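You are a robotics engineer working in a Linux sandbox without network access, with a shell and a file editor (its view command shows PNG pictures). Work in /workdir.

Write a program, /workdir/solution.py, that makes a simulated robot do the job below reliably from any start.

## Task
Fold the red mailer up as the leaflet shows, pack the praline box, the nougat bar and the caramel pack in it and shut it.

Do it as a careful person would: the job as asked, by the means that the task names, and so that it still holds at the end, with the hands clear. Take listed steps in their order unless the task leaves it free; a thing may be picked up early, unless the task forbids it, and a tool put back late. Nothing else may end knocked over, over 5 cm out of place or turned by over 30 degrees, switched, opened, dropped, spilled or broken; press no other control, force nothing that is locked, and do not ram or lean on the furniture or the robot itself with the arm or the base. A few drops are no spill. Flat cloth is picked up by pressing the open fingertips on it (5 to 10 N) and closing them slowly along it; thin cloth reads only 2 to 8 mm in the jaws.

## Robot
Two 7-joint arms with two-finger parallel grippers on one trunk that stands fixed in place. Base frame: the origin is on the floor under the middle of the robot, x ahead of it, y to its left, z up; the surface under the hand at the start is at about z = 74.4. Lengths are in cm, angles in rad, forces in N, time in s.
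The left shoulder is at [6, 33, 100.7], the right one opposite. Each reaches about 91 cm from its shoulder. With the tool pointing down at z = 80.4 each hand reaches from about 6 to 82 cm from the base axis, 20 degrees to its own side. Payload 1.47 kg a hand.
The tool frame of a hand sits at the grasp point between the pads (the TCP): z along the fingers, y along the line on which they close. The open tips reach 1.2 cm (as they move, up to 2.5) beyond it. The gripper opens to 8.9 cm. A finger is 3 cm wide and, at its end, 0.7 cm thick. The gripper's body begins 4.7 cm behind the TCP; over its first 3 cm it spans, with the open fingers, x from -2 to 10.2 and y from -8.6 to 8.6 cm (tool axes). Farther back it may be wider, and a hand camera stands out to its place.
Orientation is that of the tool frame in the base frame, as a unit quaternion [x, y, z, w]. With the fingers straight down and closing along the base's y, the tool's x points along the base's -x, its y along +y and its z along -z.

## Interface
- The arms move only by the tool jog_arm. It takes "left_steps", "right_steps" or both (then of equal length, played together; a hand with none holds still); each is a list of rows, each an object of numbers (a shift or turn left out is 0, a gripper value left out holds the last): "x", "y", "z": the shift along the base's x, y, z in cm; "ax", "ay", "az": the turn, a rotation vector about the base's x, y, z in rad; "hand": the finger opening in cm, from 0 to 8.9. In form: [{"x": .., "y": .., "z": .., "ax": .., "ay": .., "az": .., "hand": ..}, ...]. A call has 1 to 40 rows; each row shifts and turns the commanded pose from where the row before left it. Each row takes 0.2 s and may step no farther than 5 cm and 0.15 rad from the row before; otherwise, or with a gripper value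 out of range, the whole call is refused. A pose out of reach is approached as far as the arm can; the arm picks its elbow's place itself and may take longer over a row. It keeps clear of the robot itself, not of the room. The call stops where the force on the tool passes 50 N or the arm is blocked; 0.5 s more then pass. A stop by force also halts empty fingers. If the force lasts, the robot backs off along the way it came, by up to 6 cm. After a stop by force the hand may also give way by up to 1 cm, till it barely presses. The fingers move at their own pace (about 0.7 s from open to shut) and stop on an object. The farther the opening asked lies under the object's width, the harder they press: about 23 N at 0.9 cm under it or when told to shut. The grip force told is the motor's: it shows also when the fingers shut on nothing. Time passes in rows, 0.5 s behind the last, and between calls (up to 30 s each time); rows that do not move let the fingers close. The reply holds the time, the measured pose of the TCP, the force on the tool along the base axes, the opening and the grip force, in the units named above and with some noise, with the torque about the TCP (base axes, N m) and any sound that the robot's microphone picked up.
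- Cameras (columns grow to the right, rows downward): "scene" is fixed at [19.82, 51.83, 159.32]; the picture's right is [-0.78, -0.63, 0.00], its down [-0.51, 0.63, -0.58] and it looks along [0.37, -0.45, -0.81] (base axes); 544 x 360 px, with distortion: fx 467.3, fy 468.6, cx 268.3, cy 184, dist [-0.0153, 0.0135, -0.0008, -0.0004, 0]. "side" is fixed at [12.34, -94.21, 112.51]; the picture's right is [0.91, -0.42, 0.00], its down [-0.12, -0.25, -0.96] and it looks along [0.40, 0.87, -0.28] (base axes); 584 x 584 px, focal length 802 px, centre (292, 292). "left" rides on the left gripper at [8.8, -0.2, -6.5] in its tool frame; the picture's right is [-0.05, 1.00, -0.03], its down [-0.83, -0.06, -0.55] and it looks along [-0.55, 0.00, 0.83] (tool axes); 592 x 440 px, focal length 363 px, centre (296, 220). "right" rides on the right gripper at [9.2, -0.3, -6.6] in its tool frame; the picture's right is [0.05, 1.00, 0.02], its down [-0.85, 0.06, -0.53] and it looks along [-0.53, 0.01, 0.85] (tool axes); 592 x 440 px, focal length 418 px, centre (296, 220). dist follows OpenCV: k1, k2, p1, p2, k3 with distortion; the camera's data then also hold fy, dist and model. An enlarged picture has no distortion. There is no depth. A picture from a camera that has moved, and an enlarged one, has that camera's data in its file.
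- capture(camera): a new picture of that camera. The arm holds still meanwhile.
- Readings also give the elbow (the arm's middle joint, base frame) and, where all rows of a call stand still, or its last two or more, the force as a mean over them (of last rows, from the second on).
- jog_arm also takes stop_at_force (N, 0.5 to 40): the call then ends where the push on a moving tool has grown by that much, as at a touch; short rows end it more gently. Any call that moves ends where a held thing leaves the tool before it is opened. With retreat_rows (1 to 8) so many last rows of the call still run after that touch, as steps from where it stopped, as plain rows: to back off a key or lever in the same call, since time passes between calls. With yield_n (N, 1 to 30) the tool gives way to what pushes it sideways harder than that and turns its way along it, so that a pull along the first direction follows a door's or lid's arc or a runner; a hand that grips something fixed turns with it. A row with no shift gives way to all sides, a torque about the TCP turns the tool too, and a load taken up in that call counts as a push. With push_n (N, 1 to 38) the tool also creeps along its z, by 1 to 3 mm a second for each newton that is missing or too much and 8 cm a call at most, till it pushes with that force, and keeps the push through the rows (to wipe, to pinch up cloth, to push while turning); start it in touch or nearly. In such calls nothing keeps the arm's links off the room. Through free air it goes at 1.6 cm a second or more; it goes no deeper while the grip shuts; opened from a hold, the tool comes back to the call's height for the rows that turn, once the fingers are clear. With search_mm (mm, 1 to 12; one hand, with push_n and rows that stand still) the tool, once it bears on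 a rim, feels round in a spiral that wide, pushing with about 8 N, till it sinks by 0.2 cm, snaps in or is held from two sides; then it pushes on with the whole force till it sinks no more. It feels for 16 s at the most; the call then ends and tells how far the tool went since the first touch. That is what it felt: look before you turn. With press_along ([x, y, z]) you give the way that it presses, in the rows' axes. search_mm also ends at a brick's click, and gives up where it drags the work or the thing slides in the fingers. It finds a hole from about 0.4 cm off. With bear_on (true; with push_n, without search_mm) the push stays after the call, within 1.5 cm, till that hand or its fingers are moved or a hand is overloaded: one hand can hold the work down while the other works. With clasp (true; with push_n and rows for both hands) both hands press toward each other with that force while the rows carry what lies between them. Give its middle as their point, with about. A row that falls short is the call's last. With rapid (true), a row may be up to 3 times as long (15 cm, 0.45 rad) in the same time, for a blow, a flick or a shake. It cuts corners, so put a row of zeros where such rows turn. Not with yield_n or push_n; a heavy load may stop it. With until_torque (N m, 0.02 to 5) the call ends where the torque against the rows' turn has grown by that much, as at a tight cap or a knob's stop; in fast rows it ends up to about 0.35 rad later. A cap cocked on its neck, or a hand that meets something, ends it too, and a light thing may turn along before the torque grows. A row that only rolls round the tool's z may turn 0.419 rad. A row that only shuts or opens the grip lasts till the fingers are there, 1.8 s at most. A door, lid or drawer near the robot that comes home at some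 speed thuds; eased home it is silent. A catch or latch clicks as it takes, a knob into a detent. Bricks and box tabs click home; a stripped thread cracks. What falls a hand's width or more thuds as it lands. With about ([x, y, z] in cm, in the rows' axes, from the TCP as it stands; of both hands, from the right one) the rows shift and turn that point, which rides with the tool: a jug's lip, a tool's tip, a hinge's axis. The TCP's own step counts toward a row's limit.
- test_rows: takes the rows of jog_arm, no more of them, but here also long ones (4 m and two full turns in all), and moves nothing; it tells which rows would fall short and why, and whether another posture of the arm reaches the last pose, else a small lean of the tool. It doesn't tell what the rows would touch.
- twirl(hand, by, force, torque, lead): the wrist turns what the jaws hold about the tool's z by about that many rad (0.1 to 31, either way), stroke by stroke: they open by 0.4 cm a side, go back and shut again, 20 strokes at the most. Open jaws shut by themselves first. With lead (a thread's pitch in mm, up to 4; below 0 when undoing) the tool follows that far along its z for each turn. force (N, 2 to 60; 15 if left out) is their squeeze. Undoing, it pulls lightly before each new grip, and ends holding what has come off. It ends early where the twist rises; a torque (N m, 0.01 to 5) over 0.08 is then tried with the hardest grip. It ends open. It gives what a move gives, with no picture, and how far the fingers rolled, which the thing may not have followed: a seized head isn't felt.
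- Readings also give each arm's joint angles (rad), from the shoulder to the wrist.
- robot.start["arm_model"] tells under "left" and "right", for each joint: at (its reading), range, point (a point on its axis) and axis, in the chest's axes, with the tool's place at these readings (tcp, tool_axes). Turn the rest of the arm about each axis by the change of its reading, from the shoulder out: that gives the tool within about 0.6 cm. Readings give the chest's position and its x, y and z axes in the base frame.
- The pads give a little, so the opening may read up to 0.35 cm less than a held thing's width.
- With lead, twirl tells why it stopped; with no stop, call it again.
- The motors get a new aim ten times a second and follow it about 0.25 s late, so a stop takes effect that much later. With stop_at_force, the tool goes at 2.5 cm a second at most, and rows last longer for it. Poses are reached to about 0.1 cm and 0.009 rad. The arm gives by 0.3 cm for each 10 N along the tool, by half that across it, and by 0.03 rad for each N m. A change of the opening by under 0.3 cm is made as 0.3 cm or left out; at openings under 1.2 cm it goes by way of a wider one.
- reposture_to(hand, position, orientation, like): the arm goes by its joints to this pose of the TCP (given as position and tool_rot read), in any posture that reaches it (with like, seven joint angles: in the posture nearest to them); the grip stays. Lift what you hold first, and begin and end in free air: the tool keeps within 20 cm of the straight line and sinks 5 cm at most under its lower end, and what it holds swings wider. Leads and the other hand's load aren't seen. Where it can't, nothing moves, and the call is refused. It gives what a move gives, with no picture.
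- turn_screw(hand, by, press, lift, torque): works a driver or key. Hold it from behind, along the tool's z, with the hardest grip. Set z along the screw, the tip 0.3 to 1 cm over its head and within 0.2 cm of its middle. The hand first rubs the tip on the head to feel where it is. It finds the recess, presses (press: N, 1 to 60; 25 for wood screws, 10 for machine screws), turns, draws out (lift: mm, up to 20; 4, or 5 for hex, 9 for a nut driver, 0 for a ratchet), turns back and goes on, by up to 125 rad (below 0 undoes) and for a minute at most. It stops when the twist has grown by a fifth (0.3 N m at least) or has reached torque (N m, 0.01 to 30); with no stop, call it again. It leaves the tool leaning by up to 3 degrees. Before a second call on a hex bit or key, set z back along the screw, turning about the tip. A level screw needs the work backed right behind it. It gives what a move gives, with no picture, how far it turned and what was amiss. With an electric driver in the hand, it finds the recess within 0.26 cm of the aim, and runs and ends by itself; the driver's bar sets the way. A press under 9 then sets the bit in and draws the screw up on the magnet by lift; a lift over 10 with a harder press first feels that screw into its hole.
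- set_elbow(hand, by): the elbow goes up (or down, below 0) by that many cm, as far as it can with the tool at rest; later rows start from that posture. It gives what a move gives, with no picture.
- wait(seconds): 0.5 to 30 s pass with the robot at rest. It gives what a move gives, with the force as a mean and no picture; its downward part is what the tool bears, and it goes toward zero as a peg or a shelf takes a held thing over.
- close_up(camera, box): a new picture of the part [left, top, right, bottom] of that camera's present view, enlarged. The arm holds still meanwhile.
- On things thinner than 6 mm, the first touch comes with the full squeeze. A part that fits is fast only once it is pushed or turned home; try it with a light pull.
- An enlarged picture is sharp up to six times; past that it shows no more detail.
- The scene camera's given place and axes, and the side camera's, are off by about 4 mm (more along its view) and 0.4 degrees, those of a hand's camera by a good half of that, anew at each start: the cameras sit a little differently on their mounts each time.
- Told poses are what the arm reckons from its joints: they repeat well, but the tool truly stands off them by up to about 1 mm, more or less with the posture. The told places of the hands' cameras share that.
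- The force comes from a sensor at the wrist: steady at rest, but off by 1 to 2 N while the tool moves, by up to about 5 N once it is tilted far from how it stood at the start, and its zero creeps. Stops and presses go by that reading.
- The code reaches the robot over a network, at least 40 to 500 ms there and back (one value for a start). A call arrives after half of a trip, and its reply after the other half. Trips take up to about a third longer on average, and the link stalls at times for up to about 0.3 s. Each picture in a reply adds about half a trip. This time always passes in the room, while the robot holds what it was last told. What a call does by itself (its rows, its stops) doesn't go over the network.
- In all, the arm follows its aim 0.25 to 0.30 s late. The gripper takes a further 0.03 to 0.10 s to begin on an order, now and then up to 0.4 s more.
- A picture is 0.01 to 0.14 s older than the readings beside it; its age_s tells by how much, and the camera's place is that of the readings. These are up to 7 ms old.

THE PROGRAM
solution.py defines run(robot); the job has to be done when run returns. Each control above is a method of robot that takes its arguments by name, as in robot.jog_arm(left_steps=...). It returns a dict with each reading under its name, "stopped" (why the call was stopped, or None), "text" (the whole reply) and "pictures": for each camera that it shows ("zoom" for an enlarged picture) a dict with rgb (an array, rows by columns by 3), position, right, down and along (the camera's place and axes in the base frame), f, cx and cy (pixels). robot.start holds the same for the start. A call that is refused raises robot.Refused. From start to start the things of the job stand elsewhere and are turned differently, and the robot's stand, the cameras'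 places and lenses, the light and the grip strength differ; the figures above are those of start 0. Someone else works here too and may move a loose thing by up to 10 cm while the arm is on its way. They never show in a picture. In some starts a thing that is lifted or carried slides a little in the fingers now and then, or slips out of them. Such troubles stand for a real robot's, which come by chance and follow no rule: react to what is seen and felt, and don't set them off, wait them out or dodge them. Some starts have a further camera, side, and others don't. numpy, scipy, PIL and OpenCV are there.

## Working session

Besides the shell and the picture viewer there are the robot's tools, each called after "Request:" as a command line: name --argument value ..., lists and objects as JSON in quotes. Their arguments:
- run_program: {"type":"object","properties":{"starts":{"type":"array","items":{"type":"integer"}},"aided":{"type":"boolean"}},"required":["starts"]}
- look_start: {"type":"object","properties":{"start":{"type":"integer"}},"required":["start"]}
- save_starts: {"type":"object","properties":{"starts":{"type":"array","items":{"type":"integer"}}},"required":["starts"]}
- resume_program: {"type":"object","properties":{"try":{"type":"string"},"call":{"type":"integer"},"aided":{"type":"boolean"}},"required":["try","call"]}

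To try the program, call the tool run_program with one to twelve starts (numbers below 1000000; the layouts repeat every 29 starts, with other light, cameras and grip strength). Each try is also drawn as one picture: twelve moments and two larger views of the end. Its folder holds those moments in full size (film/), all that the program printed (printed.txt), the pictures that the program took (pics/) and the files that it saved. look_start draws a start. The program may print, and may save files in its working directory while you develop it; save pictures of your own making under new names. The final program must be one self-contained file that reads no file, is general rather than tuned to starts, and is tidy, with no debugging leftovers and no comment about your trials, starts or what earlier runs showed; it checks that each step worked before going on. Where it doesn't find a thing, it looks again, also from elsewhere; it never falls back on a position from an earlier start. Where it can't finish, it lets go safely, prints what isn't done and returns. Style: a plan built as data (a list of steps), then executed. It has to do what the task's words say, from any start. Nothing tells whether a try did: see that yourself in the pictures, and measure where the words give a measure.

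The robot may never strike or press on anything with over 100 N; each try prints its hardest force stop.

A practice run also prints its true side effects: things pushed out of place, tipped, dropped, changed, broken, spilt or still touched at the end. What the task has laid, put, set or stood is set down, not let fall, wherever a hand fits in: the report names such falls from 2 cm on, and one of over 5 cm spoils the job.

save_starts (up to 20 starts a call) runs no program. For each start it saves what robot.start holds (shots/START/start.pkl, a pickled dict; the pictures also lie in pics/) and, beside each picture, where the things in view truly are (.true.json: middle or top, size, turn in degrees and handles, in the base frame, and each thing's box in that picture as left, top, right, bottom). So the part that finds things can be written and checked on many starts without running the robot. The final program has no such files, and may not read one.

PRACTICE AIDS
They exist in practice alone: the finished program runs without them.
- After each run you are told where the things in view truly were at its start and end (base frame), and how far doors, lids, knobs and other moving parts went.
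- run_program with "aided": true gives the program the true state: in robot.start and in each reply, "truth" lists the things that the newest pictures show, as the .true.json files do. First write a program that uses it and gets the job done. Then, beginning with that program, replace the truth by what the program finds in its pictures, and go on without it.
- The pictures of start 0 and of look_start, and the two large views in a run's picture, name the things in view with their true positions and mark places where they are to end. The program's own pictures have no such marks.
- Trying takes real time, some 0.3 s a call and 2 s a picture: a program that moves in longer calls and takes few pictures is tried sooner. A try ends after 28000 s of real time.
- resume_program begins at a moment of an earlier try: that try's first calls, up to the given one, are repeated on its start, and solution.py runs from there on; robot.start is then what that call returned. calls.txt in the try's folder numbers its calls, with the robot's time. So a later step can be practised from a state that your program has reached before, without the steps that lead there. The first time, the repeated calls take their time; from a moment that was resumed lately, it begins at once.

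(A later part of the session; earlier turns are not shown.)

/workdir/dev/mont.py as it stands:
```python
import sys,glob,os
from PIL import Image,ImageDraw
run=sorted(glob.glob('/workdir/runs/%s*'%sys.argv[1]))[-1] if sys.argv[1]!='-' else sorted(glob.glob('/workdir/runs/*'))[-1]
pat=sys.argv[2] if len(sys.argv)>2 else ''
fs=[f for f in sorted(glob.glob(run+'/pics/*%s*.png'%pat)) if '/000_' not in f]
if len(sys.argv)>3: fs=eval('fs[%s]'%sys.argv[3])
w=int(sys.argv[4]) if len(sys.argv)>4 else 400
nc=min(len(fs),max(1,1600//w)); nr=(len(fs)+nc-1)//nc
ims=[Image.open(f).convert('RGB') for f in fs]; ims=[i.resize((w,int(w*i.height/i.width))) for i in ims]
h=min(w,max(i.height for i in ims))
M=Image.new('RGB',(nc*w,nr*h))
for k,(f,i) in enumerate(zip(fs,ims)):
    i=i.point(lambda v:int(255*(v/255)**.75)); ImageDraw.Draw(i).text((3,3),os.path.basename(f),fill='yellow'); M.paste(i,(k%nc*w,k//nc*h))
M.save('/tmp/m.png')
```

Request:
resume_program --try "035_start0" --call 129 --aided true

```text
start 0: the program ran to its end; ended at 589 s after 74 calls; force stops 0; side effects: none; picture: runs/042_start0/film.png
truly, at the start (base frame, cm): red mailer middle [42.8, 3.3, 74.5], turned -87.0 degrees; praline box middle [51.5, -40.5, 75.2], turned -27.0 degrees; red mailer inside top [43.2, 3.3, 74.7], turned -87.0 degrees; nougat bar middle [48.7, -27.8, 75.1], turned -26.0 degrees; caramel pack middle [35.9, -27.1, 75.2], turned 119.0 degrees; red mailer front wall middle [33.5, 2.8, 74.5], turned to 0.0 degrees (shut 90.0, open 0.0); red mailer left front ear middle [32.9, 14.4, 74.5], turned to -0.0 degrees (shut 90.0, open 0.0); red mailer left outer wall middle [42.1, 16.1, 74.5], turned to -0.0 degrees (shut 90.0, open 0.0); red mailer back wall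 middle [52.1, 3.8, 74.5], turned to -0.0 degrees (shut 90.0, open 0.0); red mailer right front ear middle [34.2, -8.8, 74.5], turned to -0.0 degrees (shut 90.0, open 0.0); red mailer right outer wall middle [43.5, -9.5, 74.5], turned to -0.0 degrees (shut 90.0, open 0.0); red mailer left wall top middle [41.9, 19.9, 74.5], turned to 0.0 degrees (shut 90.0, open 0.0); red mailer left back ear middle [51.4, 15.4, 74.5], turned to 0.0 degrees (shut 90.0, open 0.0); red mailer right wall top middle [43.7, -13.3, 74.5], turned to 0.0 degrees (shut 90.0, open 0.0); red mailer right back ear middle [52.6, -7.8, 74.5], turned to 0.0 degrees (shut 90.0, open 0.0); red mailer left inner wall middle [41.7, 23.6, 74.5], turned to 0.0 degrees (shut 90.0, open 0.0)
truly, at the end (base frame, cm): red mailer middle [43.6, 5.8, 74.5], turned -81.0 degrees; praline box middle [44.4, 3.4, 75.5], turned 179.0 degrees; red mailer inside top [44.0, 5.8, 74.7], turned -81.0 degrees; nougat bar middle [42.6, 3.8, 77.1], turned -92.0 degrees; caramel pack middle [42.6, 3.7, 78.6], turned 89.0 degrees; red mailer right wall top middle [45.1, -3.1, 81.4], turned to 90.8 degrees (shut 90.0, open 0.0); red mailer right front ear middle [41.9, -3.6, 77.8], turned to 89.5 degrees (shut 90.0, open 0.0); red mailer right outer wall middle [45.2, -3.5, 78.0], turned to 89.6 degrees (shut 90.0, open 0.0); red mailer right inner wall middle [45.0, -2.8, 78.0], turned to 88.6 degrees (shut 90.0, open 0.0); red mailer right back ear middle [48.4, -2.6, 77.9], turned to 89.5 degrees (shut 90.0, open 0.0); red mailer right lid wing middle [51.6, -3.8, 87.2], turned to -1.0 degrees (shut 90.0, open 0.0); red mailer left lid wing middle [48.1, 17.4, 87.2], turned to -1.4 degrees (shut 90.0, open 0.0); red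 mailer front wall middle [37.8, 4.8, 78.0], turned to 90.1 degrees (shut 90.0, open 0.0); red mailer back wall middle [49.5, 6.7, 78.0], turned to 89.2 degrees (shut 90.0, open 0.0); red mailer lid middle [49.8, 6.8, 87.2], turned to -1.4 degrees (shut 90.0, open 0.0); red mailer left wall top middle [42.2, 14.7, 81.4], turned to 93.0 degrees (shut 90.0, open 0.0)
truly, parts that move: red mailer front wall turns from 90 (shut) to 0 (open) degrees: 0 at the start, 0 to 92.3 on the way, 90.1 at the end; red mailer left front ear turns from 90 (shut) to 0 (open) degrees: -0 at the start, -0 to 90.2 on the way, 89.7 at the end; red mailer left outer wall turns from 90 (shut) to 0 (open) degrees: -0 at the start, -0 to 90.5 on the way, 89.6 at the end; red mailer back wall turns from 90 (shut) to 0 (open) degrees: -0 at the start, -0 to 90.9 on the way, 89.2 at the end; red mailer right front ear turns from 90 (shut) to 0 (open) degrees: -0 at the start, -0 to 99.2 on the way, 89.5 at the end; red mailer right outer wall turns from 90 (shut) to 0 (open) degrees: -0 at the start, -0 to 90.5 on the way, 89.6 at the end; red mailer left wall top turns from 90 (shut) to 0 (open) degrees: 0 at the start, 0 to 93.1 on the way, 93 at the end; red mailer left back ear turns from 90 (shut) to 0 (open) degrees: 0 at the start, 0 to 90.2 on the way, 89.5 at the end
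rolled l F[-0.3 -3.7  3.9] w1.68 [0.  0.1 0.1] 0/0 LIW=131 LWT=37 RBE=80 RFE=99
press 4.20 l F[ 0.4 -0.   5.1] w1.16 [0.  0.1 0.1] 0/0 LIW=123 LWT=54 RBE=80 RFE=99
press 3.89 l F[-2.   2.  12.9] w1.28 [0.  0.1 0.1] 0/0 LIW=121 LWT=58 RBE=80 RFE=99
press 3.73 l F[-6.   5.  27.5] w1.24 [0.  0.1 0.1] 0/0 LIW=114 LWT=66 RBE=80 RFE=99
press 3.70 l F[-4.7  6.1 29.3] w1.40 [0.  0.1 0.1] 0/0 LIW=113 LWT=67 RBE=80 RFE=99
press 3.69 l F[-4.3  7.2 28.4] w1.48 [0.  0.1 0.1] 0/0 LIW=112 LWT=68 RBE=80 RFE=99
   ! ['heard: click, click']
press 3.45 l F[-5.7  7.3 31.7] w1.52 [0.  0.1 0.1] 0/0 RBE=80 RFE=99
up l F[ 0.2 -0.   0. ] w3.04 [0.  0.1 0.1] 1/0 LIW=86 LWT=93 RBE=79 RFE=99
hold l F[ 0.9 -0.9 24.7] w0.00 [0.1 0.1 0.1] 0/0 LIW=86 LWT=93 RBE=79 RFE=94
taken r F[0.4 9.5 0.2] w0.32 [0.1 0.1 0.1] 0/0 LIW=86 LWT=93 RBE=79 RIW=48 ROW=6 RWT=9
45 r F[  0.9   7.3 -10.6] w0.32 [-0.  -0.2  0.2] 0/0 LIW=86 LWT=93 RIW=29 ROW=48 RWT=4
88 r F[-0.1 -5.4 -5.7] w0.32 [ 0.2 -0.2  0.6] 0/3 LIW=86 LWT=93 RIW=12 ROW=86
rest r F[ 0.6 -0.   0.1] w4.96 [0.  0.  0.1] 0/0 LIW=86 LWT=93 RFE=94 RIW=24
rim l F[-3.8  1.7 23.1] w6.36 [0.3 0.4 0.1] -3/0 LIW=86 LWT=93 RIW=24 RWT=2
rolled r F[2.  8.  0.1] w1.48 [0.3 0.2 0.1] -2/0 LIW=86 LLW=-2 LWT=93 RIW=127 RWT=45
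press 3.88 r F[-1.9  1.   9.7] w1.12 [0.2 0.2 0.1] -3/0 LIW=86 LWT=93 RIW=120 RWT=59
press 3.79 r F[-2.6 -2.5 11.2] w1.28 [0.2 0.2 0.1] -3/0 LIW=86 LWT=93 RIW=108 RWT=72
   ! ['heard: click, click']
press 3.57 r F[-7.1 -5.9 27. ] w1.28 [0.2 0.2 0.1] -3/0 LIW=86 LWT=93
up r F[ 1.1 -0.7  0. ] w3.04 [0.2 0.2 0.1] -3/0 LIW=86 LLW=-3 LWT=93
praline box [9.8, 5.3, 1.7] 5.24
0.3999999999999915 [ 0.5  -0.19  1.9 ]
[ 0.91 -0.28  1.1 ]  [0.1 2.1 0.1] 10/0 LWT=93
nougat bar [10.6, 3.3, 1.5] 3.2
1.9200000000000017 [ 1.01 -0.48  0.4 ]
[-0.9   0.08  2.7 ]  [0.1 2.1 0.1] 10/0 LWT=93
caramel pack [8.9, 4.8, 1.6] 4.8
3.430000000000007 [ 1.31 -0.28  0.2 ]
[-0.9  -0.02  4.2 ]  [0.1 2.1 0.1] 10/0 LWT=93
TROUBLE no rim
 l F[-0.3  0.2  0.1] w8.60 r F[ 0.6 -0.2  0.1] w6.04 [0.1 2.1 0.1] 10/0 LWT=93
```

```bash
cd /workdir; dev/p; python3 dev/mont.py - '' : 320
```

```text
(no output)
```

View /tmp/m.png

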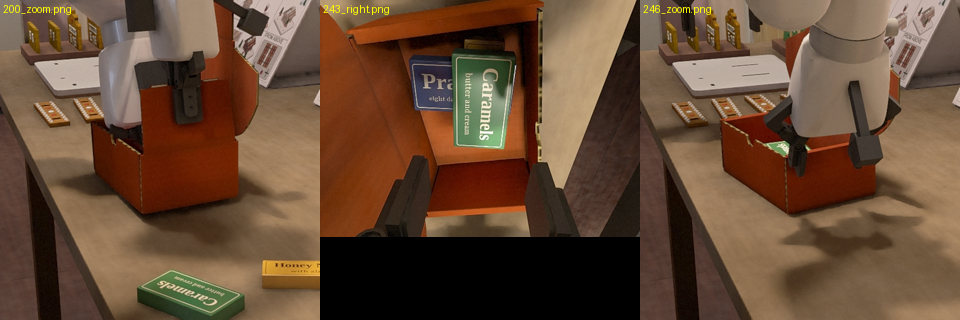

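```bash
cd /workdir; ls dev runs | head -120; cat dev/core.py
```

```text
dev:
core.py
dbg.py
e1.py
e2.py
e3.py
e4.py
fold.py
fold_old.py
geo.py
lib0.py
mk
mont.py
ortho.py
p

runs:
002_start0
003_start0
004_start0
005_start0
006_start0
007_start0
008_start0
009_start0
010_start1
010_start12
010_start14
010_start2
011_start0
012_start0
013_start0
014_start0
015_start0
016_start0
017_start0
018_start0
019_start0
020_start0
020_start11
020_start3
020_start6
021_start6
022_start0
023_start0
024_start0
025_start0
026_start0
027_start0
028_start0
029_start0
030_start0
031_start0
032_start0
033_start0
034_start0
035_start0
036_start0
037_start0
038_start0
039_start0
040_start0
041_start0
042_start0
import re

import cv2
import numpy as np
from scipy.spatial.transform import Rotation as Rot

U, V, W = np.eye(3)
LEFT, RIGHT = 1, -1
NAME = {LEFT: "left", RIGHT: "right"}
CARD = 0.3
WIDE = 8.6


class Trouble(Exception):
    """A step did not work."""


def vec(*v):
    return np.array(v, float)


def unit(v):
    v = np.asarray(v, float)
    return v / np.linalg.norm(v)


def sin(deg):
    return np.sin(np.radians(deg))


def cos(deg):
    return np.cos(np.radians(deg))


def turn(axis, deg):
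    return Rot.from_rotvec(unit(axis) * np.radians(deg)).as_matrix()


def facing(camera, u=0.0, v=0.0):
    """Tool axes with the fingers down and the camera on the given side; the wrist leans by u and v degrees."""
    x = unit(camera)
    down = np.column_stack([x, np.cross(-W, x), -W])
    if abs(x[0]) > abs(x[1]):
        return turn(U, -v) @ turn(V, u) @ down
    return turn(V, u) @ turn(U, -v) @ down


def tip_reach(opening):
    """How far the fingertips stand beyond the TCP: the fingers swing on links."""
    return np.sqrt(5.5 ** 2 - (opening / 2 - 0.9) ** 2) - 3.0


def tips_at(point, axes, opening):
    """The pose that puts the point midway between the fingertips there."""
    return np.asarray(point, float) - tip_reach(opening) * axes[:, 2], axes, opening


def pad_offset(axes, opening, side):
    """From the TCP to the end of the pad on the given side, at the height of that finger's lowest corner."""
    corner = 1.25 * abs(axes[2, 0]) + 0.35 * (1 - np.hypot(axes[2, 1], axes[2, 2]))
    return tip_reach(opening) * axes[:, 2] + np.sign(axes[:, 1] @ side) * opening / 2 * axes[:, 1] - corner * W


def pad_at(point, axes, opening, side):
    return np.asarray(point, float) - pad_offset(axes, opening, side), axes, opening


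def corner_at(point, axes, opening, side, end):
    """The pose that puts one corner of a pad's end there."""
    offset = vec(1.4 * np.sign(axes[:, 0] @ end), opening / 2 * np.sign(axes[:, 1] @ side), tip_reach(opening))
    return np.asarray(point, float) - axes @ offset, axes, opening


class Arms:
    """Both arms, moved by poses (TCP, tool axes, opening) that are given in the mailer's frame."""

    def __init__(self, robot):
        self.robot = robot
        self.reply = robot.start
        self.origin, self.axes = np.zeros(3), np.eye(3)
        self.aim = {h: self.measured(h) for h in NAME}

    def measured(self, h):
        return (np.array(self.reply[NAME[h] + "_position"], float),
                Rot.from_quat(self.reply[NAME[h] + "_tool_rot"]).as_matrix())

    def pose(self, h):
        p, axes = self.measured(h)
        return self.axes.T @ (p - self.origin), self.axes.T @ axes, self.reply[NAME[h] + "_width"]

    def aimed(self, h):
        p, axes = self.aim[h]
        return self.axes.T @ (p - self.origin), self.axes.T @ axes

    def force(self, h):
        return self.axes.T @ np.array(self.reply[NAME[h] + "_wrist_force"], float)

    def shifted(self, h, by=(0, 0, 0), opening=None):
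        p, axes = self.aimed(h)
        return p + by, axes, opening

    def spread(self, h, path, step):
        """Fills a path in with poses no farther apart than a row may go, in the base frame."""
        p, axes = self.aim[h]
        poses = []
        for point, tool, opening in path:
            q, tool = self.origin + self.axes @ point, self.axes @ tool
            spin = Rot.from_matrix(tool @ axes.T).as_rotvec()
            n = max(1, int(np.ceil(max(np.linalg.norm(q - p) / step, np.linalg.norm(spin) / 0.145))))
            poses += [(p + t * (q - p), Rot.from_rotvec(t * spin).as_matrix() @ axes, opening) for t in np.arange(1, n + 1) / n]
            p, axes = q, tool
        return poses

    def rows(self, h, poses):
        p, axes = self.aim[h]
        rows = []
        for q, tool, opening in poses:
            change = np.r_[q - p, Rot.from_matrix(tool @ axes.T).as_rotvec()]
            rows.append(dict(zip(("x", "y", "z", "ax", "ay", "az"), map(float, change))))
            if opening is not None:
                rows[-1]["hand"] = float(np.clip(opening, 0, 8.9))
            p, axes = q, tool
        return rows

    def move_both(self, paths, step=3.0, **options):
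        """Plays the paths together; tells whether a touch ended them early."""
        poses = {h: self.spread(h, path, step) for h, path in paths.items()}
        done, total = 0, max(map(len, poses.values()))
        while done < total:
            batch = {h: [path[min(i, len(path) - 1)] for i in range(done, min(done + 40, total))] for h, path in poses.items()}
            self.reply = self.robot.jog_arm(**{NAME[h] + "_steps": self.rows(h, batch[h]) for h in batch}, **options)
            self.trace(paths, None, options)
            why, short = self.reply["stopped"], "out of reach" in self.reply["text"]
            for h in batch:
                self.aim[h] = self.measured(h) if why or short or "push_n" in options else batch[h][-1][:2]
            if short:
                raise Trouble("a pose is out of reach")
            if why and "left the tool" in why:
                done += int(re.search(r"row (\d+)", why).group(1))
                rest = {h: [(self.axes.T @ (p - self.origin), self.axes.T @ axes, opening)
                            for p, axes, opening in path[min(done, len(path)) - 1:]] for h, path in poses.items()}
                return self.move_both(rest, step * 1.01, **options)
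            if why and "as much as was asked" not in why:
                raise Trouble(why)
            if why:
                return True
            done += 40
        return False

    def move(self, h, path, step=3.0, **options):
        return self.move_both({h: path}, step, **options)

    def touch(self, h, by, force=2.5, step=0.1):
        """Creeps by that shift till the hand meets something; tells whether it did."""
        return self.move(h, [self.shifted(h, by)], step, stop_at_force=force)

    def grip(self, h, opening):
        self.move(h, [self.shifted(h, opening=opening)] * 2)
        return self.pose(h)[2]

    def bear_down(self, h, force):
        """Keeps pressing straight down, with the sideways strain taken out."""
        press = dict(push_n=force, bear_on=True, press_along=[0, 0, -1])
        idle = self.force(h)
        self.move(h, [self.shifted(h)] * 3, **press)
        strain = (self.force(h) - idle) * (1, 1, 0)
        self.move(h, [self.shifted(h, strain / 15)] * 3, **press)

    def wait(self, seconds):
        self.reply = self.robot.wait(seconds=seconds)

    def lean_and_roll(self, h, point, axes):
        """Splits tool axes into a lean from straight down and the camera's bearing within the wrist's range."""
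        swing = np.cross(-W, axes[:, 2])
        lean = swing / max(np.linalg.norm(swing), 1e-9) * np.arccos(np.clip(-axes[2, 2], -1, 1))
        x = Rot.from_rotvec(lean).as_matrix().T @ axes[:, 0]
        out = point - 27 * axes[:, 2] - self.axes.T @ (vec(6, 33 * h, 0) - self.origin)
        outward = np.degrees(np.arctan2(out[1], out[0]))
        roll = (np.degrees(np.arctan2(x[1], x[0])) - outward + 180) % 360 - 180
        return lean, outward, roll

    def travel(self, h, pose, height):
        """Rises to that height, crosses over, rolling the way that the wrist allows, and comes down on the pose."""
        p, axes = self.aimed(h)
        q, tool, opening = pose
        lean0, out0, roll0 = self.lean_and_roll(h, p, axes)
        lean1, out1, roll1 = self.lean_and_roll(h, q, tool)
        wrist = h * np.degrees(self.reply[NAME[h] + "_joint angles"][6])
        roll0 += 360 * np.round((wrist - roll0) / 360)
        b0, b1 = out0 + roll0, out1 + roll1
        a, b = vec(p[0], p[1], max(p[2], height)), vec(q[0], q[1], max(q[2], height))
        n = int(max(np.hypot(b1 - b0, np.degrees(np.linalg.norm(lean1 - lean0))) / 7.5, np.linalg.norm(b - a) / 3)) + 1
        path = [(a, axes, None)]
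        for t in np.arange(1, n + 1) / n:
            bearing = b0 + t * (b1 - b0)
            lean = Rot.from_rotvec(lean0 + t * (lean1 - lean0)).as_matrix()
            path.append((a + t * (b - a), lean @ facing(vec(cos(bearing), sin(bearing), 0)), opening))
        self.move(h, path + [pose], 3.05)
```

```bash
cd /workdir; cat dev/dbg.py; cat dev/fold.py; cat dev/e3.py; cat dev/e4.py; cat dev/mk; cat dev/p
```

```text
import pickle
np.set_printoptions(precision=2,suppress=True,linewidth=200)
def _T(a): return {t['name']:t for t in a.reply.get('truth',[])}
def ang(a,*names):
    T={''.join(w[0] for w in n.split()[2:]).upper():t['now'] for n,t in _T(a).items() if 'now' in t and 'mailer' in n}
    return ' '.join('%s=%.0f'%(n,T[n]) for n in (names or sorted(T)) if n in T and (names or abs(T[n])>1.6 and (abs(T[n]-90)>2.6 or n in('L','TF'))))
def where(a):
    m=_T(a).get('red mailer')
    if not m: return ''
    return '%s %.0f/%.0f'%((a.axes.T@(m['centre']-a.origin)).round(1),m['yaw']+90-np.degrees(np.arctan2(a.axes[1,0],a.axes[0,0])),m['tilt'])
def st(a,name,*hs):
    print(name,' '.join('%s F%s w%.2f'%(NAME[h][0],a.force(h).round(1),a.pose(h)[2]) for h in hs),where(a),ang(a))
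def _trace(a,paths,plans,options):
    extra=[l[:230] for l in a.reply['text'].split('\n') if not l.startswith(('t:','left_','right_','chest','left joints','right joints')) and 'as much as was asked' not in l and 'left the tool' not in l]
    if extra: print('   !',extra)
Arms.trace=_trace
def truthframe(a,keepz=False):
    T=_T(a); m=T['red mailer']; c=np.array(m['centre']); yaw=m['yaw']+90
    a.origin=vec(c[0],c[1],a.origin[2] if keepz else m['foot_top_z'][0]); a.axes=turn(W,yaw)
def snap(a,cam='side',at=(0,0,4),size=20):
    if cam in('side','scene'):
        p=a.cams[cam]; d=a.origin+a.axes@np.array(at,float)-p['position']; z=d@p['along']
        x=p['cx']+p['f']*(d@p['right'])/z; y=p['cy']+p['f']*(d@p['down'])/z; r=p['f']*size/z
        H,Wd=p['rgb'].shape[:2]; rx=r*Wd/H
        return a.robot.close_up(camera=cam,box=[int(max(0,x-rx)),int(max(0,y-r)),int(min(Wd,x+rx)),int(min(H,y+r))])['pictures']['zoom']
    return a.robot.capture(camera=cam)['pictures'][cam]
def begin(robot,start=0,z=74.4):
    a=Arms(robot); a.cams=pickle.load(open('/workdir/shots/%d/start.pkl'%start,'rb'))['pictures']
    if robot.start['t']>0: a.origin[2]=z; truthframe(a,True)
    else: truthframe(a); a.cams=robot.start['pictures']
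    return a
SEE=True


def hold_down(a, h, u, v, opening, force):
    """Presses the blank on the table with two spread fingertips."""
    a.travel(h, tips_at((u, v * h, 1.6), facing(h * V, v=20 * h), opening), 12)
    if not a.touch(h, -2 * W, 3, 0.15):
        raise Trouble("no card under the holding hand")
    a.bear_down(h, force)
    st(a, 'hold', h)


def hold_base(a, h):
    hold_down(a, h, 0, 3.0, 5, 26)


def hold_side(a, h):
    hold_down(a, h, 0, 18, 8, 24)


def on_arc(hinge, out, radius, angle):
    return hinge + radius * (cos(angle) * out + sin(angle) * W)


def swung(pose, hinge, axis, angle):
    """The pose turned about a crease."""
    spin = turn(axis, angle)
    return hinge + spin @ (pose[0] - hinge), spin @ pose[1], pose[2]


def lift_edge(a, h, hinge, out, length, axes, push, top):
    """Raises a flap that lies flat, by the friction of one pad on its cut edge."""
    def at(radius, angle=0.0, up=0.0):
        return pad_at(on_arc(hinge, out, radius, angle) + up * W, axes, WIDE, out)
    a.travel(h, at(length - 1.2, up=0.9), 12)
    idle = a.force(h)
    if not a.touch(h, -1.4 * W, 3, 0.07):
        raise Trouble("no flap under the finger")
    level = (a.pose(h)[0] + pad_offset(axes, WIDE, out))[2] + (a.force(h) - idle)[2] / 23
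    hinge = hinge + (level - CARD) * W
    a.move(h, [at(length - 1.2, up=0.6), at(length + 0.6, up=0.6), at(length + 0.6), at(length + 0.6)], 1)
    f0 = (a.force(h) - idle)[2]
    hinge = hinge + max(0, f0 - 0.4) / 23 * W
    bite = 0.2
    for _ in range(5):
        a.move(h, [at(length - bite)], 0.3)
        felt = (a.force(h) - idle) @ out
        if felt > push - 0.7:
            break
        bite += (push + 0.3 - felt) / 14
    else:
        raise Trouble("no edge")
    a.move(h, [at(length - bite + 0.3 * bite * sin(t), t) for t in (0.5, 1, 2, 4, 7, 10, *range(15, top + 1, 5))], 0.7)
    a.move(h, [at(length + 1.0, t) for t in np.linspace(top, 8, 5)], 1.5)


def take_flap(a, h, hinge, length, push, radius, lean):
    """Raises a flat flap on that hand's side and pinches it at 65 degrees; returns the pose of the grip."""
    out = h * V
    lift_edge(a, h, hinge, out, length, facing(U, v=6 * h), push, 70)
    hinge = hinge + CARD / 2 * W
    axes = facing(U, v=25 * h)
    a.move(h, [pad_at(on_arc(hinge, out, length, t - 1.5) + 1.3 * axes[:, 2], axes, 4, out) for t in np.linspace(18, 65, 8)], 1)
    axes = facing(U, lean, 25 * h)
    grasp = tips_at(on_arc(hinge, out, radius, 65), axes, 0)
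    across = axes[:, 1] * np.sign(axes[:, 1] @ out)
    a.move(h, [(grasp[0] - (g - CARD) / 2 * across, axes, g) for g in (4, 3.3, 2.6, 1.9, 1.3)], 0.6)
    a.move(h, [grasp] * 4)
    if a.pose(h)[2] < 0.1:
        raise Trouble('nothing')
    st(a, 'taken', h)
    return grasp


def lift_wall(a, h, end, lean, top):
    """Raises the front or back wall, with its ear as the handle."""
    grasp = take_flap(a, h, vec(9.8 * end, 9.0 * h, 0), 5.45, 5, 1.8, lean * end)
    a.move(h, [swung(grasp, vec(5.9 * end, 0, 0.15), -end * V, t) for t in np.linspace(0, top, 16)], 1); st(a, 'up', h)


def let_go(a, h, opening=5):
    a.grip(h, opening)
    a.move(h, [a.shifted(h, -5 * a.aimed(h)[1][:, 2])]); st(a, 'rest', h)


def wall_grip(h, end, angle, opening=0, back=0):
    """A pinch on the front wall's top or on the back wall's flat ear, with that wall at the angle."""
    v, lean = (4, 10) if end < 0 else (12.4, 39)
    axes = facing(h * V, v=lean * h)
    pose = tips_at(vec(5.9 * end, v * h, 4.0) - back * axes[:, 2], axes, opening)
    return swung(pose, vec(5.9 * end, 0, 0.15), -end * V, angle - 90)


def crease_wall(a, h, end):
    a.move(h, [a.shifted(h, 9 * W)])
    a.travel(h, wall_grip(h, end, 60, 3, 6), 12)
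    a.move(h, [(*wall_grip(h, end, 60)[:2], 3)], 1)
    a.grip(h, 0); st(a, 'both', h, -h)
    let_go(a, -h); park(a, -h, 14)
    a.move(h, [wall_grip(h, end, t) for t in np.linspace(60, 133, 14)]); st(a, 'over', h); snap(a)
    a.wait(12)
    a.move(h, [wall_grip(h, end, t) for t in np.linspace(133, 80, 10)])
    let_go(a, h, 3)


def lift_side(a, h):
    """Creases both of a side's folds, with the inner wall as the handle."""
    grasp = take_flap(a, h, vec(0, 16.92 * h, 0), 6.73, 7, 3.4, 0)
    fold = vec(0, 16.92 * h, 0.15)
    def at(t):
        p, axes, _ = swung(grasp, fold, h * U, 0.4 * t)
        return p - fold + on_arc(vec(0, 9.3 * h, 0.15), h * V, 7.55, t), axes, 0
    a.move(h, [at(t) for t in np.linspace(0, 45, 10)], 1); st(a, '45', h)
    a.move(h, [at(t) for t in np.linspace(45, 88, 10)], 1); st(a, '88', h); snap(a)
    a.wait(10)
    a.move(h, [at(t) for t in np.linspace(88, 55, 6)], 1)
    let_go(a, h)


def clamp_ears(a, h):
    """Stands the fingertips on the top edges of a side's two ears and draws both long walls upright by them."""
    axes = facing(h * V, v=5 * h)
    a.travel(h, tips_at((0.2, 9.2 * h, 9), axes, 8.9), 14)
    a.touch(h, -2.5 * W, 4, 0.1); st(a, 'on ears', h)
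    press = dict(push_n=10, bear_on=True, press_along=[0, 0, -1])
    a.move(h, [a.shifted(h)] * 2, **press)
    for g in (7.5, 6, 4.5, 3.4, 2.6):
        a.move(h, [a.shifted(h, -0.06 * U, g)] * 3, **press); st(a, 'draw', h)
    snap(a)


def fold_ear(a, h, end):
    """Sweeps an ear round its upright crease with the shut fingers, low down, and holds it so that the crease sets."""
    hinge = vec(6.1 * end, 9.0 * h, 2.4)
    leans = {1: ([10, -15, -25], [30, 27, 20]), -1: ([-12, 0, 15], [12, 15, 20])}[end]

    def at(t, radius=4.2):
        along, push = cos(t) * h * V - sin(t) * end * U, -sin(t) * h * V - cos(t) * end * U
        u, v = (np.interp(t, [0, 60, 155], lean) for lean in leans)
        axes = facing(h * V, u, v * h)
        bulk = 1.6 * abs(axes[:, 0] @ push) + 0.7 * abs(axes[:, 1] @ push) + CARD / 2
        return tips_at(hinge + radius * along - bulk * push, axes, 0)
    a.travel(h, tips_at((-3, 21 * h, 14), facing(h * V, v=20 * h), 0), 14)
    a.travel(h, at(-15, 9), 12)
    a.move(h, [at(-20, 5)])
    for k in ((0, 40), (40, 90), (90, 168)):
        a.move(h, [at(t, np.interp(t, [0, 45], [5, 4.2])) for t in np.linspace(*k, 8)], 1); k[1]>100 and st(a, str(k[1]), h)
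    a.wait(10)
    a.move(h, [at(t) for t in np.linspace(168, 85, 8)], 1.5); st(a, 'rest')


def park(a, h, height=22):
    a.travel(h, tips_at((-2, 24 * h, height), facing(h * V), WIDE), height)


def roll_side(a, h):
    """Rolls the inner wall over the ears with one finger while the other backs the outer wall."""
    axes, out = facing(-U, u=-18), h * V
    fold = vec(2.0, 9.1 * h, 7.65)

    def at(t):
        point = fold + 4.8 * (cos(t) * W - sin(t) * out) + 0.15 * (cos(t) * out + sin(t) * W)
        point += np.interp(t, [70, 110, 180], [0.65, 0, -0.5]) * out
        return pad_at(point, axes, 6 if t < 90 else np.interp(t, [90, 115], [10.6, 9.5]) - point @ out, -out)
    a.travel(h, pad_at((2.0, 19.5 * h, 10.5), axes, 6, -out), 18)
    a.move(h, [at(t) for t in np.linspace(30, 180, 26)], 1); st(a, 'rolled', h)
    a.grip(h, 1.0)
    for rock, force in ((0, 16), (5, 12), (0, 28), (2, 28), (2, 28), (0, 35)):
        pose = swung(a.shifted(h), vec(0, 8.94 * h, 4), h * U, rock)
        a.move(h, [pose] * (8 if force == 16 else 4), push_n=force, press_along=[0, 0, -1]); st(a, 'press %.2f' % a.pose(h)[0][2], h)
        if 'click' in a.reply['text']: break
    a.move(h, [(vec(a.aimed(h)[0][0], 8.94 * h, a.aimed(h)[0][2] + 1), axes, 3)], 0.5)
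    a.move(h, [a.shifted(h, 8 * W)]); st(a, 'up', h)


def hold_inside(a, h):
    hold_down(a, h, 0, 0.5, 0, 26)


def hold_rim(a, h):
    a.travel(h, tips_at((0, 10.05 * h, 8.4), facing(h * V, v=25 * h), 6), 13)
    if not a.touch(h, -2.2 * W, 3, 0.1):
        raise Trouble("no rim")
    a.bear_down(h, 24); st(a, 'rim', h)


def pack(a, name, along, u, floor):
    h = RIGHT
    t = _T(a)[name]
    centre, (length, width, height) = a.axes.T @ (np.array(t['centre']) - a.origin), t['size']
    axis = a.axes.T @ vec(cos(t['yaw']), sin(t['yaw']), 0)
    if length < width: length, width, axis = width, length, np.cross(W, axis)
    axis *= np.sign(axis @ (centre - a.axes.T @ (vec(6, -33, 0) - a.origin)))
    lean = 8 if along[0] else 0
    def tool(d): return turn(np.cross(W, d), lean) @ facing(d)
    a.travel(h, tips_at((*centre[:2], 0.75), tool(axis), width + 1.8), 14)
    print(name, t['size'], a.grip(h, width - 0.5))
    p, axes, _ = a.pose(h)
    a.travel(h, (vec(u, 0, floor + p[2] + 0.8), tool(along), None), 13)
    a.touch(h, -1.5 * W, 2, 0.1); print(a.pose(h)[0][2] - p[2], a.force(h))
    a.grip(h, width + 0.7)
    a.move(h, [a.shifted(h, 9 * W)], 1.5); t = _T(a).get(name); st(a, t and str(a.axes.T @ (np.array(t['centre']) - a.origin)))
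    return floor + height


def fold_wing(a, h):
    hinge = vec(5.9, 8.2 * h, 12.3)

    def at(t, radius=4.6):
        along, push = cos(t) * h * V - sin(t) * U, -sin(t) * h * V - cos(t) * U
        axes = facing(h * V, np.interp(t, [0, 60, 155], [5, -5, -28]), 18 * h)
        bulk = 1.6 * abs(axes[:, 0] @ push) + 0.7 * abs(axes[:, 1] @ push) + CARD / 2
        return tips_at(hinge + radius * along - bulk * push, axes, 0)
    a.travel(h, tips_at((-3, 20 * h, 13), facing(h * V, v=18 * h), 0), 14)
    a.move(h, [at(-12, 10), at(-18)])
    for k in ((0, 40), (40, 90), (90, 168)):
        a.move(h, [at(t) for t in np.linspace(*k, 8)], 1); st(a, str(k[1]), h)
    snap(a)
    a.wait(12)
    a.move(h, [at(t) for t in np.linspace(168, 85, 8)] + [at(70, 9)], 1.5); st(a, 'rest')
def run(robot):
    a=begin(robot)
    try:
        park(a,LEFT); hold_base(a,RIGHT)
        lift_wall(a,LEFT,-1,25,60)
        crease_wall(a,RIGHT,-1)
        hold_base(a,RIGHT)
        lift_wall(a,LEFT,1,15,60)
        crease_wall(a,RIGHT,1)
        park(a,RIGHT,14); hold_base(a,LEFT)
        fold_ear(a,RIGHT,1); fold_ear(a,RIGHT,-1)
        park(a,LEFT,14); hold_base(a,RIGHT)
        fold_ear(a,LEFT,1); fold_ear(a,LEFT,-1)
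        park(a,LEFT,14); lift_side(a,LEFT)
        clamp_ears(a,RIGHT)
    except Trouble as e: print('TROUBLE',e); st(a,'',LEFT,RIGHT)
def run(robot):
    a=begin(robot); h=LEFT
    try:
        roll_side(a,LEFT)
        park(a,RIGHT,16); hold_inside(a,LEFT)
        lift_side(a,RIGHT)
        hold_rim(a,LEFT)
        roll_side(a,RIGHT)
        park(a,LEFT,16); truthframe(a,True)
        z=pack(a,'praline box',-U,0.25,0.3); z=pack(a,'nougat bar',-V,-1.1,z); z=pack(a,'caramel pack',-V,-1.1,z); snap(a,'right')
        hold_rim(a,RIGHT); fold_wing(a,LEFT)
        hold_rim(a,LEFT); fold_wing(a,RIGHT)
    except Trouble as e: print('TROUBLE',e); st(a,'',LEFT,RIGHT)
    snap(a)
#!/bin/bash
cd /workdir/dev; cat core.py dbg.py fold.py $1 > ../solution.py
#!/bin/bash
# head of what the last run printed (the tool shows the tail)
f=$(ls -d /workdir/runs/* | tail -1)/printed.txt; n=$(stat -c %s $f); if [ $n -gt 2900 ]; then head -c $((n-2800)) $f | cut -c1-220; fi; echo
```

```bash
cd /workdir; cat runs/042_start0/printed.txt | cut -c1-220; cat runs/042_start0/calls.txt | tail -80; ls runs/042_start0 runs/042_start0/*/; cat dev/mont.py; cat dev/ortho.py
```

```text
rolled l F[-0.3 -3.7  3.9] w1.68 [0.  0.1 0.1] 0/0 LIW=131 LWT=37 RBE=80 RFE=99
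press 4.20 l F[ 0.4 -0.   5.1] w1.16 [0.  0.1 0.1] 0/0 LIW=123 LWT=54 RBE=80 RFE=99
press 3.89 l F[-2.   2.  12.9] w1.28 [0.  0.1 0.1] 0/0 LIW=121 LWT=58 RBE=80 RFE=99
press 3.73 l F[-6.   5.  27.5] w1.24 [0.  0.1 0.1] 0/0 LIW=114 LWT=66 RBE=80 RFE=99
press 3.70 l F[-4.7  6.1 29.3] w1.40 [0.  0.1 0.1] 0/0 LIW=113 LWT=67 RBE=80 RFE=99
press 3.69 l F[-4.3  7.2 28.4] w1.48 [0.  0.1 0.1] 0/0 LIW=112 LWT=68 RBE=80 RFE=99
   ! ['heard: click, click']
press 3.45 l F[-5.7  7.3 31.7] w1.52 [0.  0.1 0.1] 0/0 RBE=80 RFE=99
up l F[ 0.2 -0.   0. ] w3.04 [0.  0.1 0.1] 1/0 LIW=86 LWT=93 RBE=79 RFE=99
hold l F[ 0.9 -0.9 24.7] w0.00 [0.1 0.1 0.1] 0/0 LIW=86 LWT=93 RBE=79 RFE=94
taken r F[0.4 9.5 0.2] w0.32 [0.1 0.1 0.1] 0/0 LIW=86 LWT=93 RBE=79 RIW=48 ROW=6 RWT=9
45 r F[  0.9   7.3 -10.6] w0.32 [-0.  -0.2  0.2] 0/0 LIW=86 LWT=93 RIW=29 ROW=48 RWT=4
88 r F[-0.1 -5.4 -5.7] w0.32 [ 0.2 -0.2  0.6] 0/3 LIW=86 LWT=93 RIW=12 ROW=86
rest r F[ 0.6 -0.   0.1] w4.96 [0.  0.  0.1] 0/0 LIW=86 LWT=93 RFE=94 RIW=24
rim l F[-3.8  1.7 23.1] w6.36 [0.3 0.4 0.1] -3/0 LIW=86 LWT=93 RIW=24 RWT=2
rolled r F[2.  8.  0.1] w1.48 [0.3 0.2 0.1] -2/0 LIW=86 LLW=-2 LWT=93 RIW=127 RWT=45
press 3.88 r F[-1.9  1.   9.7] w1.12 [0.2 0.2 0.1] -3/0 LIW=86 LWT=93 RIW=120 RWT=59
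press 3.79 r F[-2.6 -2.5 11.2] w1.28 [0.2 0.2 0.1] -3/0 LIW=86 LWT=93 RIW=108 RWT=72
   ! ['heard: click, click']
press 3.57 r F[-7.1 -5.9 27. ] w1.28 [0.2 0.2 0.1] -3/0 LIW=86 LWT=93
up r F[ 1.1 -0.7  0. ] w3.04 [0.2 0.2 0.1] -3/0 LIW=86 LLW=-3 LWT=93
praline box [9.8, 5.3, 1.7] 5.24
0.3999999999999915 [ 0.5  -0.19  1.9 ]
[ 0.91 -0.28  1.1 ]  [0.1 2.1 0.1] 10/0 LWT=93
nougat bar [10.6, 3.3, 1.5] 3.2
1.9200000000000017 [ 1.01 -0.48  0.4 ]
[-0.9   0.08  2.7 ]  [0.1 2.1 0.1] 10/0 LWT=93
caramel pack [8.9, 4.8, 1.6] 4.8
3.430000000000007 [ 1.31 -0.28  0.2 ]
[-0.9  -0.02  4.2 ]  [0.1 2.1 0.1] 10/0 LWT=93
TROUBLE no rim
 l F[-0.3  0.2  0.1] w8.60 r F[ 0.6 -0.2  0.1] w6.04 [0.1 2.1 0.1] 10/0 LWT=93
124 356.8 s jog_arm
125 363.0 s jog_arm
126 369.2 s jog_arm
127 375.4 s jog_arm
128 381.5 s jog_arm
129 387.7 s jog_arm
130 394.2 s jog_arm
131 402.9 s jog_arm
132 404.1 s jog_arm
133 406.4 s jog_arm
134 408.1 s jog_arm
135 409.7 s jog_arm
136 411.3 s jog_arm
137 412.9 s jog_arm
138 414.5 s jog_arm
139 416.1 s jog_arm
140 417.5 s jog_arm
141 418.9 s jog_arm
142 421.1 s jog_arm
143 429.9 s jog_arm
144 430.9 s jog_arm
145 432.2 s jog_arm
146 433.6 s jog_arm
147 435.0 s jog_arm
148 439.4 s jog_arm
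149 442.5 s jog_arm
150 444.3 s jog_arm
151 445.7 s jog_arm
152 446.9 s jog_arm
153 447.9 s jog_arm
154 452.3 s jog_arm
155 455.1 s jog_arm
156 457.9 s jog_arm
157 460.3 s jog_arm
158 461.9 s jog_arm
159 464.6 s jog_arm
160 467.4 s jog_arm
161 467.7 s close_up
162 478.5 s wait
163 481.5 s jog_arm
164 483.6 s jog_arm
165 484.8 s jog_arm
166 487.4 s jog_arm
167 489.3 s jog_arm
168 490.8 s jog_arm
169 492.2 s jog_arm
170 498.6 s jog_arm
171 507.1 s jog_arm
172 508.3 s jog_arm
173 510.0 s jog_arm
174 511.6 s jog_arm
175 512.8 s jog_arm
176 514.0 s jog_arm
177 515.5 s jog_arm
178 516.9 s jog_arm
179 518.4 s jog_arm
180 519.6 s jog_arm
181 521.8 s jog_arm
182 530.0 s jog_arm
183 531.6 s jog_arm
184 539.6 s jog_arm
185 540.5 s jog_arm
186 541.9 s jog_arm
187 543.9 s jog_arm
188 551.3 s jog_arm
189 552.9 s jog_arm
190 557.3 s jog_arm
191 560.2 s jog_arm
192 562.1 s jog_arm
193 564.1 s jog_arm
194 568.1 s jog_arm
195 569.5 s jog_arm
196 573.8 s jog_arm
197 576.8 s jog_arm
198 578.4 s jog_arm
199 580.4 s jog_arm
200 580.6 s capture
201 582.7 s jog_arm
202 588.1 s jog_arm
203 588.3 s close_up
runs/042_start0:
calls.txt
film
film.png
pics
printed.txt
solution.py

runs/042_start0/film/:
00_382s.png
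01_403s.png
02_403s.png
03_430s.png
04_455s.png
05_482s.png
06_482s.png
07_507s.png
08_540s.png
09_568s.png
10_568s.png
11_589s.png

runs/042_start0/pics/:
200_zoom.json
200_zoom.png
243_right.json
243_right.png
246_zoom.json
246_zoom.png
import sys,glob,os
from PIL import Image,ImageDraw
run=sorted(glob.glob('/workdir/runs/%s*'%sys.argv[1]))[-1] if sys.argv[1]!='-' else sorted(glob.glob('/workdir/runs/*'))[-1]
pat=sys.argv[2] if len(sys.argv)>2 else ''
fs=[f for f in sorted(glob.glob(run+'/pics/*%s*.png'%pat)) if '/000_' not in f]
if len(sys.argv)>3: fs=eval('fs[%s]'%sys.argv[3])
w=int(sys.argv[4]) if len(sys.argv)>4 else 400
nc=min(len(fs),max(1,1600//w)); nr=(len(fs)+nc-1)//nc
ims=[Image.open(f).convert('RGB') for f in fs]; ims=[i.resize((w,int(w*i.height/i.width))) for i in ims]
h=min(w,max(i.height for i in ims))
M=Image.new('RGB',(nc*w,nr*h))
for k,(f,i) in enumerate(zip(fs,ims)):
    i=i.point(lambda v:int(255*(v/255)**.75)); ImageDraw.Draw(i).text((3,3),os.path.basename(f),fill='yellow'); M.paste(i,(k%nc*w,k//nc*h))
M.save('/tmp/m.png')
import pickle,sys,json,glob,numpy as np,cv2
from PIL import Image
def proj(p,P):
    d=P-p['position']; x=d@p['right'];y=d@p['down'];z=d@p['along']
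    x=x/z;y=y/z
    if 'dist' in p:
        k1,k2,p1,p2,k3=p['dist']; r=x*x+y*y; g=1+k1*r+k2*r*r+k3*r**3
        x,y=x*g+2*p1*x*y+p2*(r+2*x*x),y*g+p1*(r+2*y*y)+2*p2*x*y
    return p['cx']+p['f']*x,p['cy']+p.get('fy',p['f'])*y
if __name__=='__main__':
  ims=[]
  for s in range(15):
    d=pickle.load(open(f'shots/{s}/start.pkl','rb'))
    T={}
    for f in glob.glob(f'shots/{s}/pics/*.true.json'):
        for t in json.load(open(f))['things']: T[t['name']]=t
    m=T['red mailer']; c=np.array(m['centre']);a=np.radians(m['yaw']+90)
    U,V=np.meshgrid(np.arange(55,-35,-.25),np.arange(45,-50,-.25),indexing='ij')
    P=c+np.stack([U*np.cos(a)-V*np.sin(a),U*np.sin(a)+V*np.cos(a),0*U],-1)
    p=d['pictures']['scene']
    x,y=proj(p,P)
    ims.append(cv2.remap(p['rgb'],x.astype('f4'),y.astype('f4'),cv2.INTER_LINEAR))
  Image.fromarray(np.vstack([np.hstack(ims[i*5:i*5+5]) for i in range(3)])).save('/tmp/m.png')
```

View /workdir/start0/pics/000_scene.png

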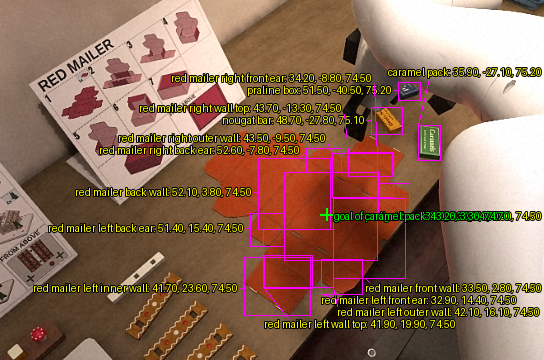

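```bash
cd /workdir; python3 dev/mont.py 042 "" ":" 530
```

```text
(no output)
```

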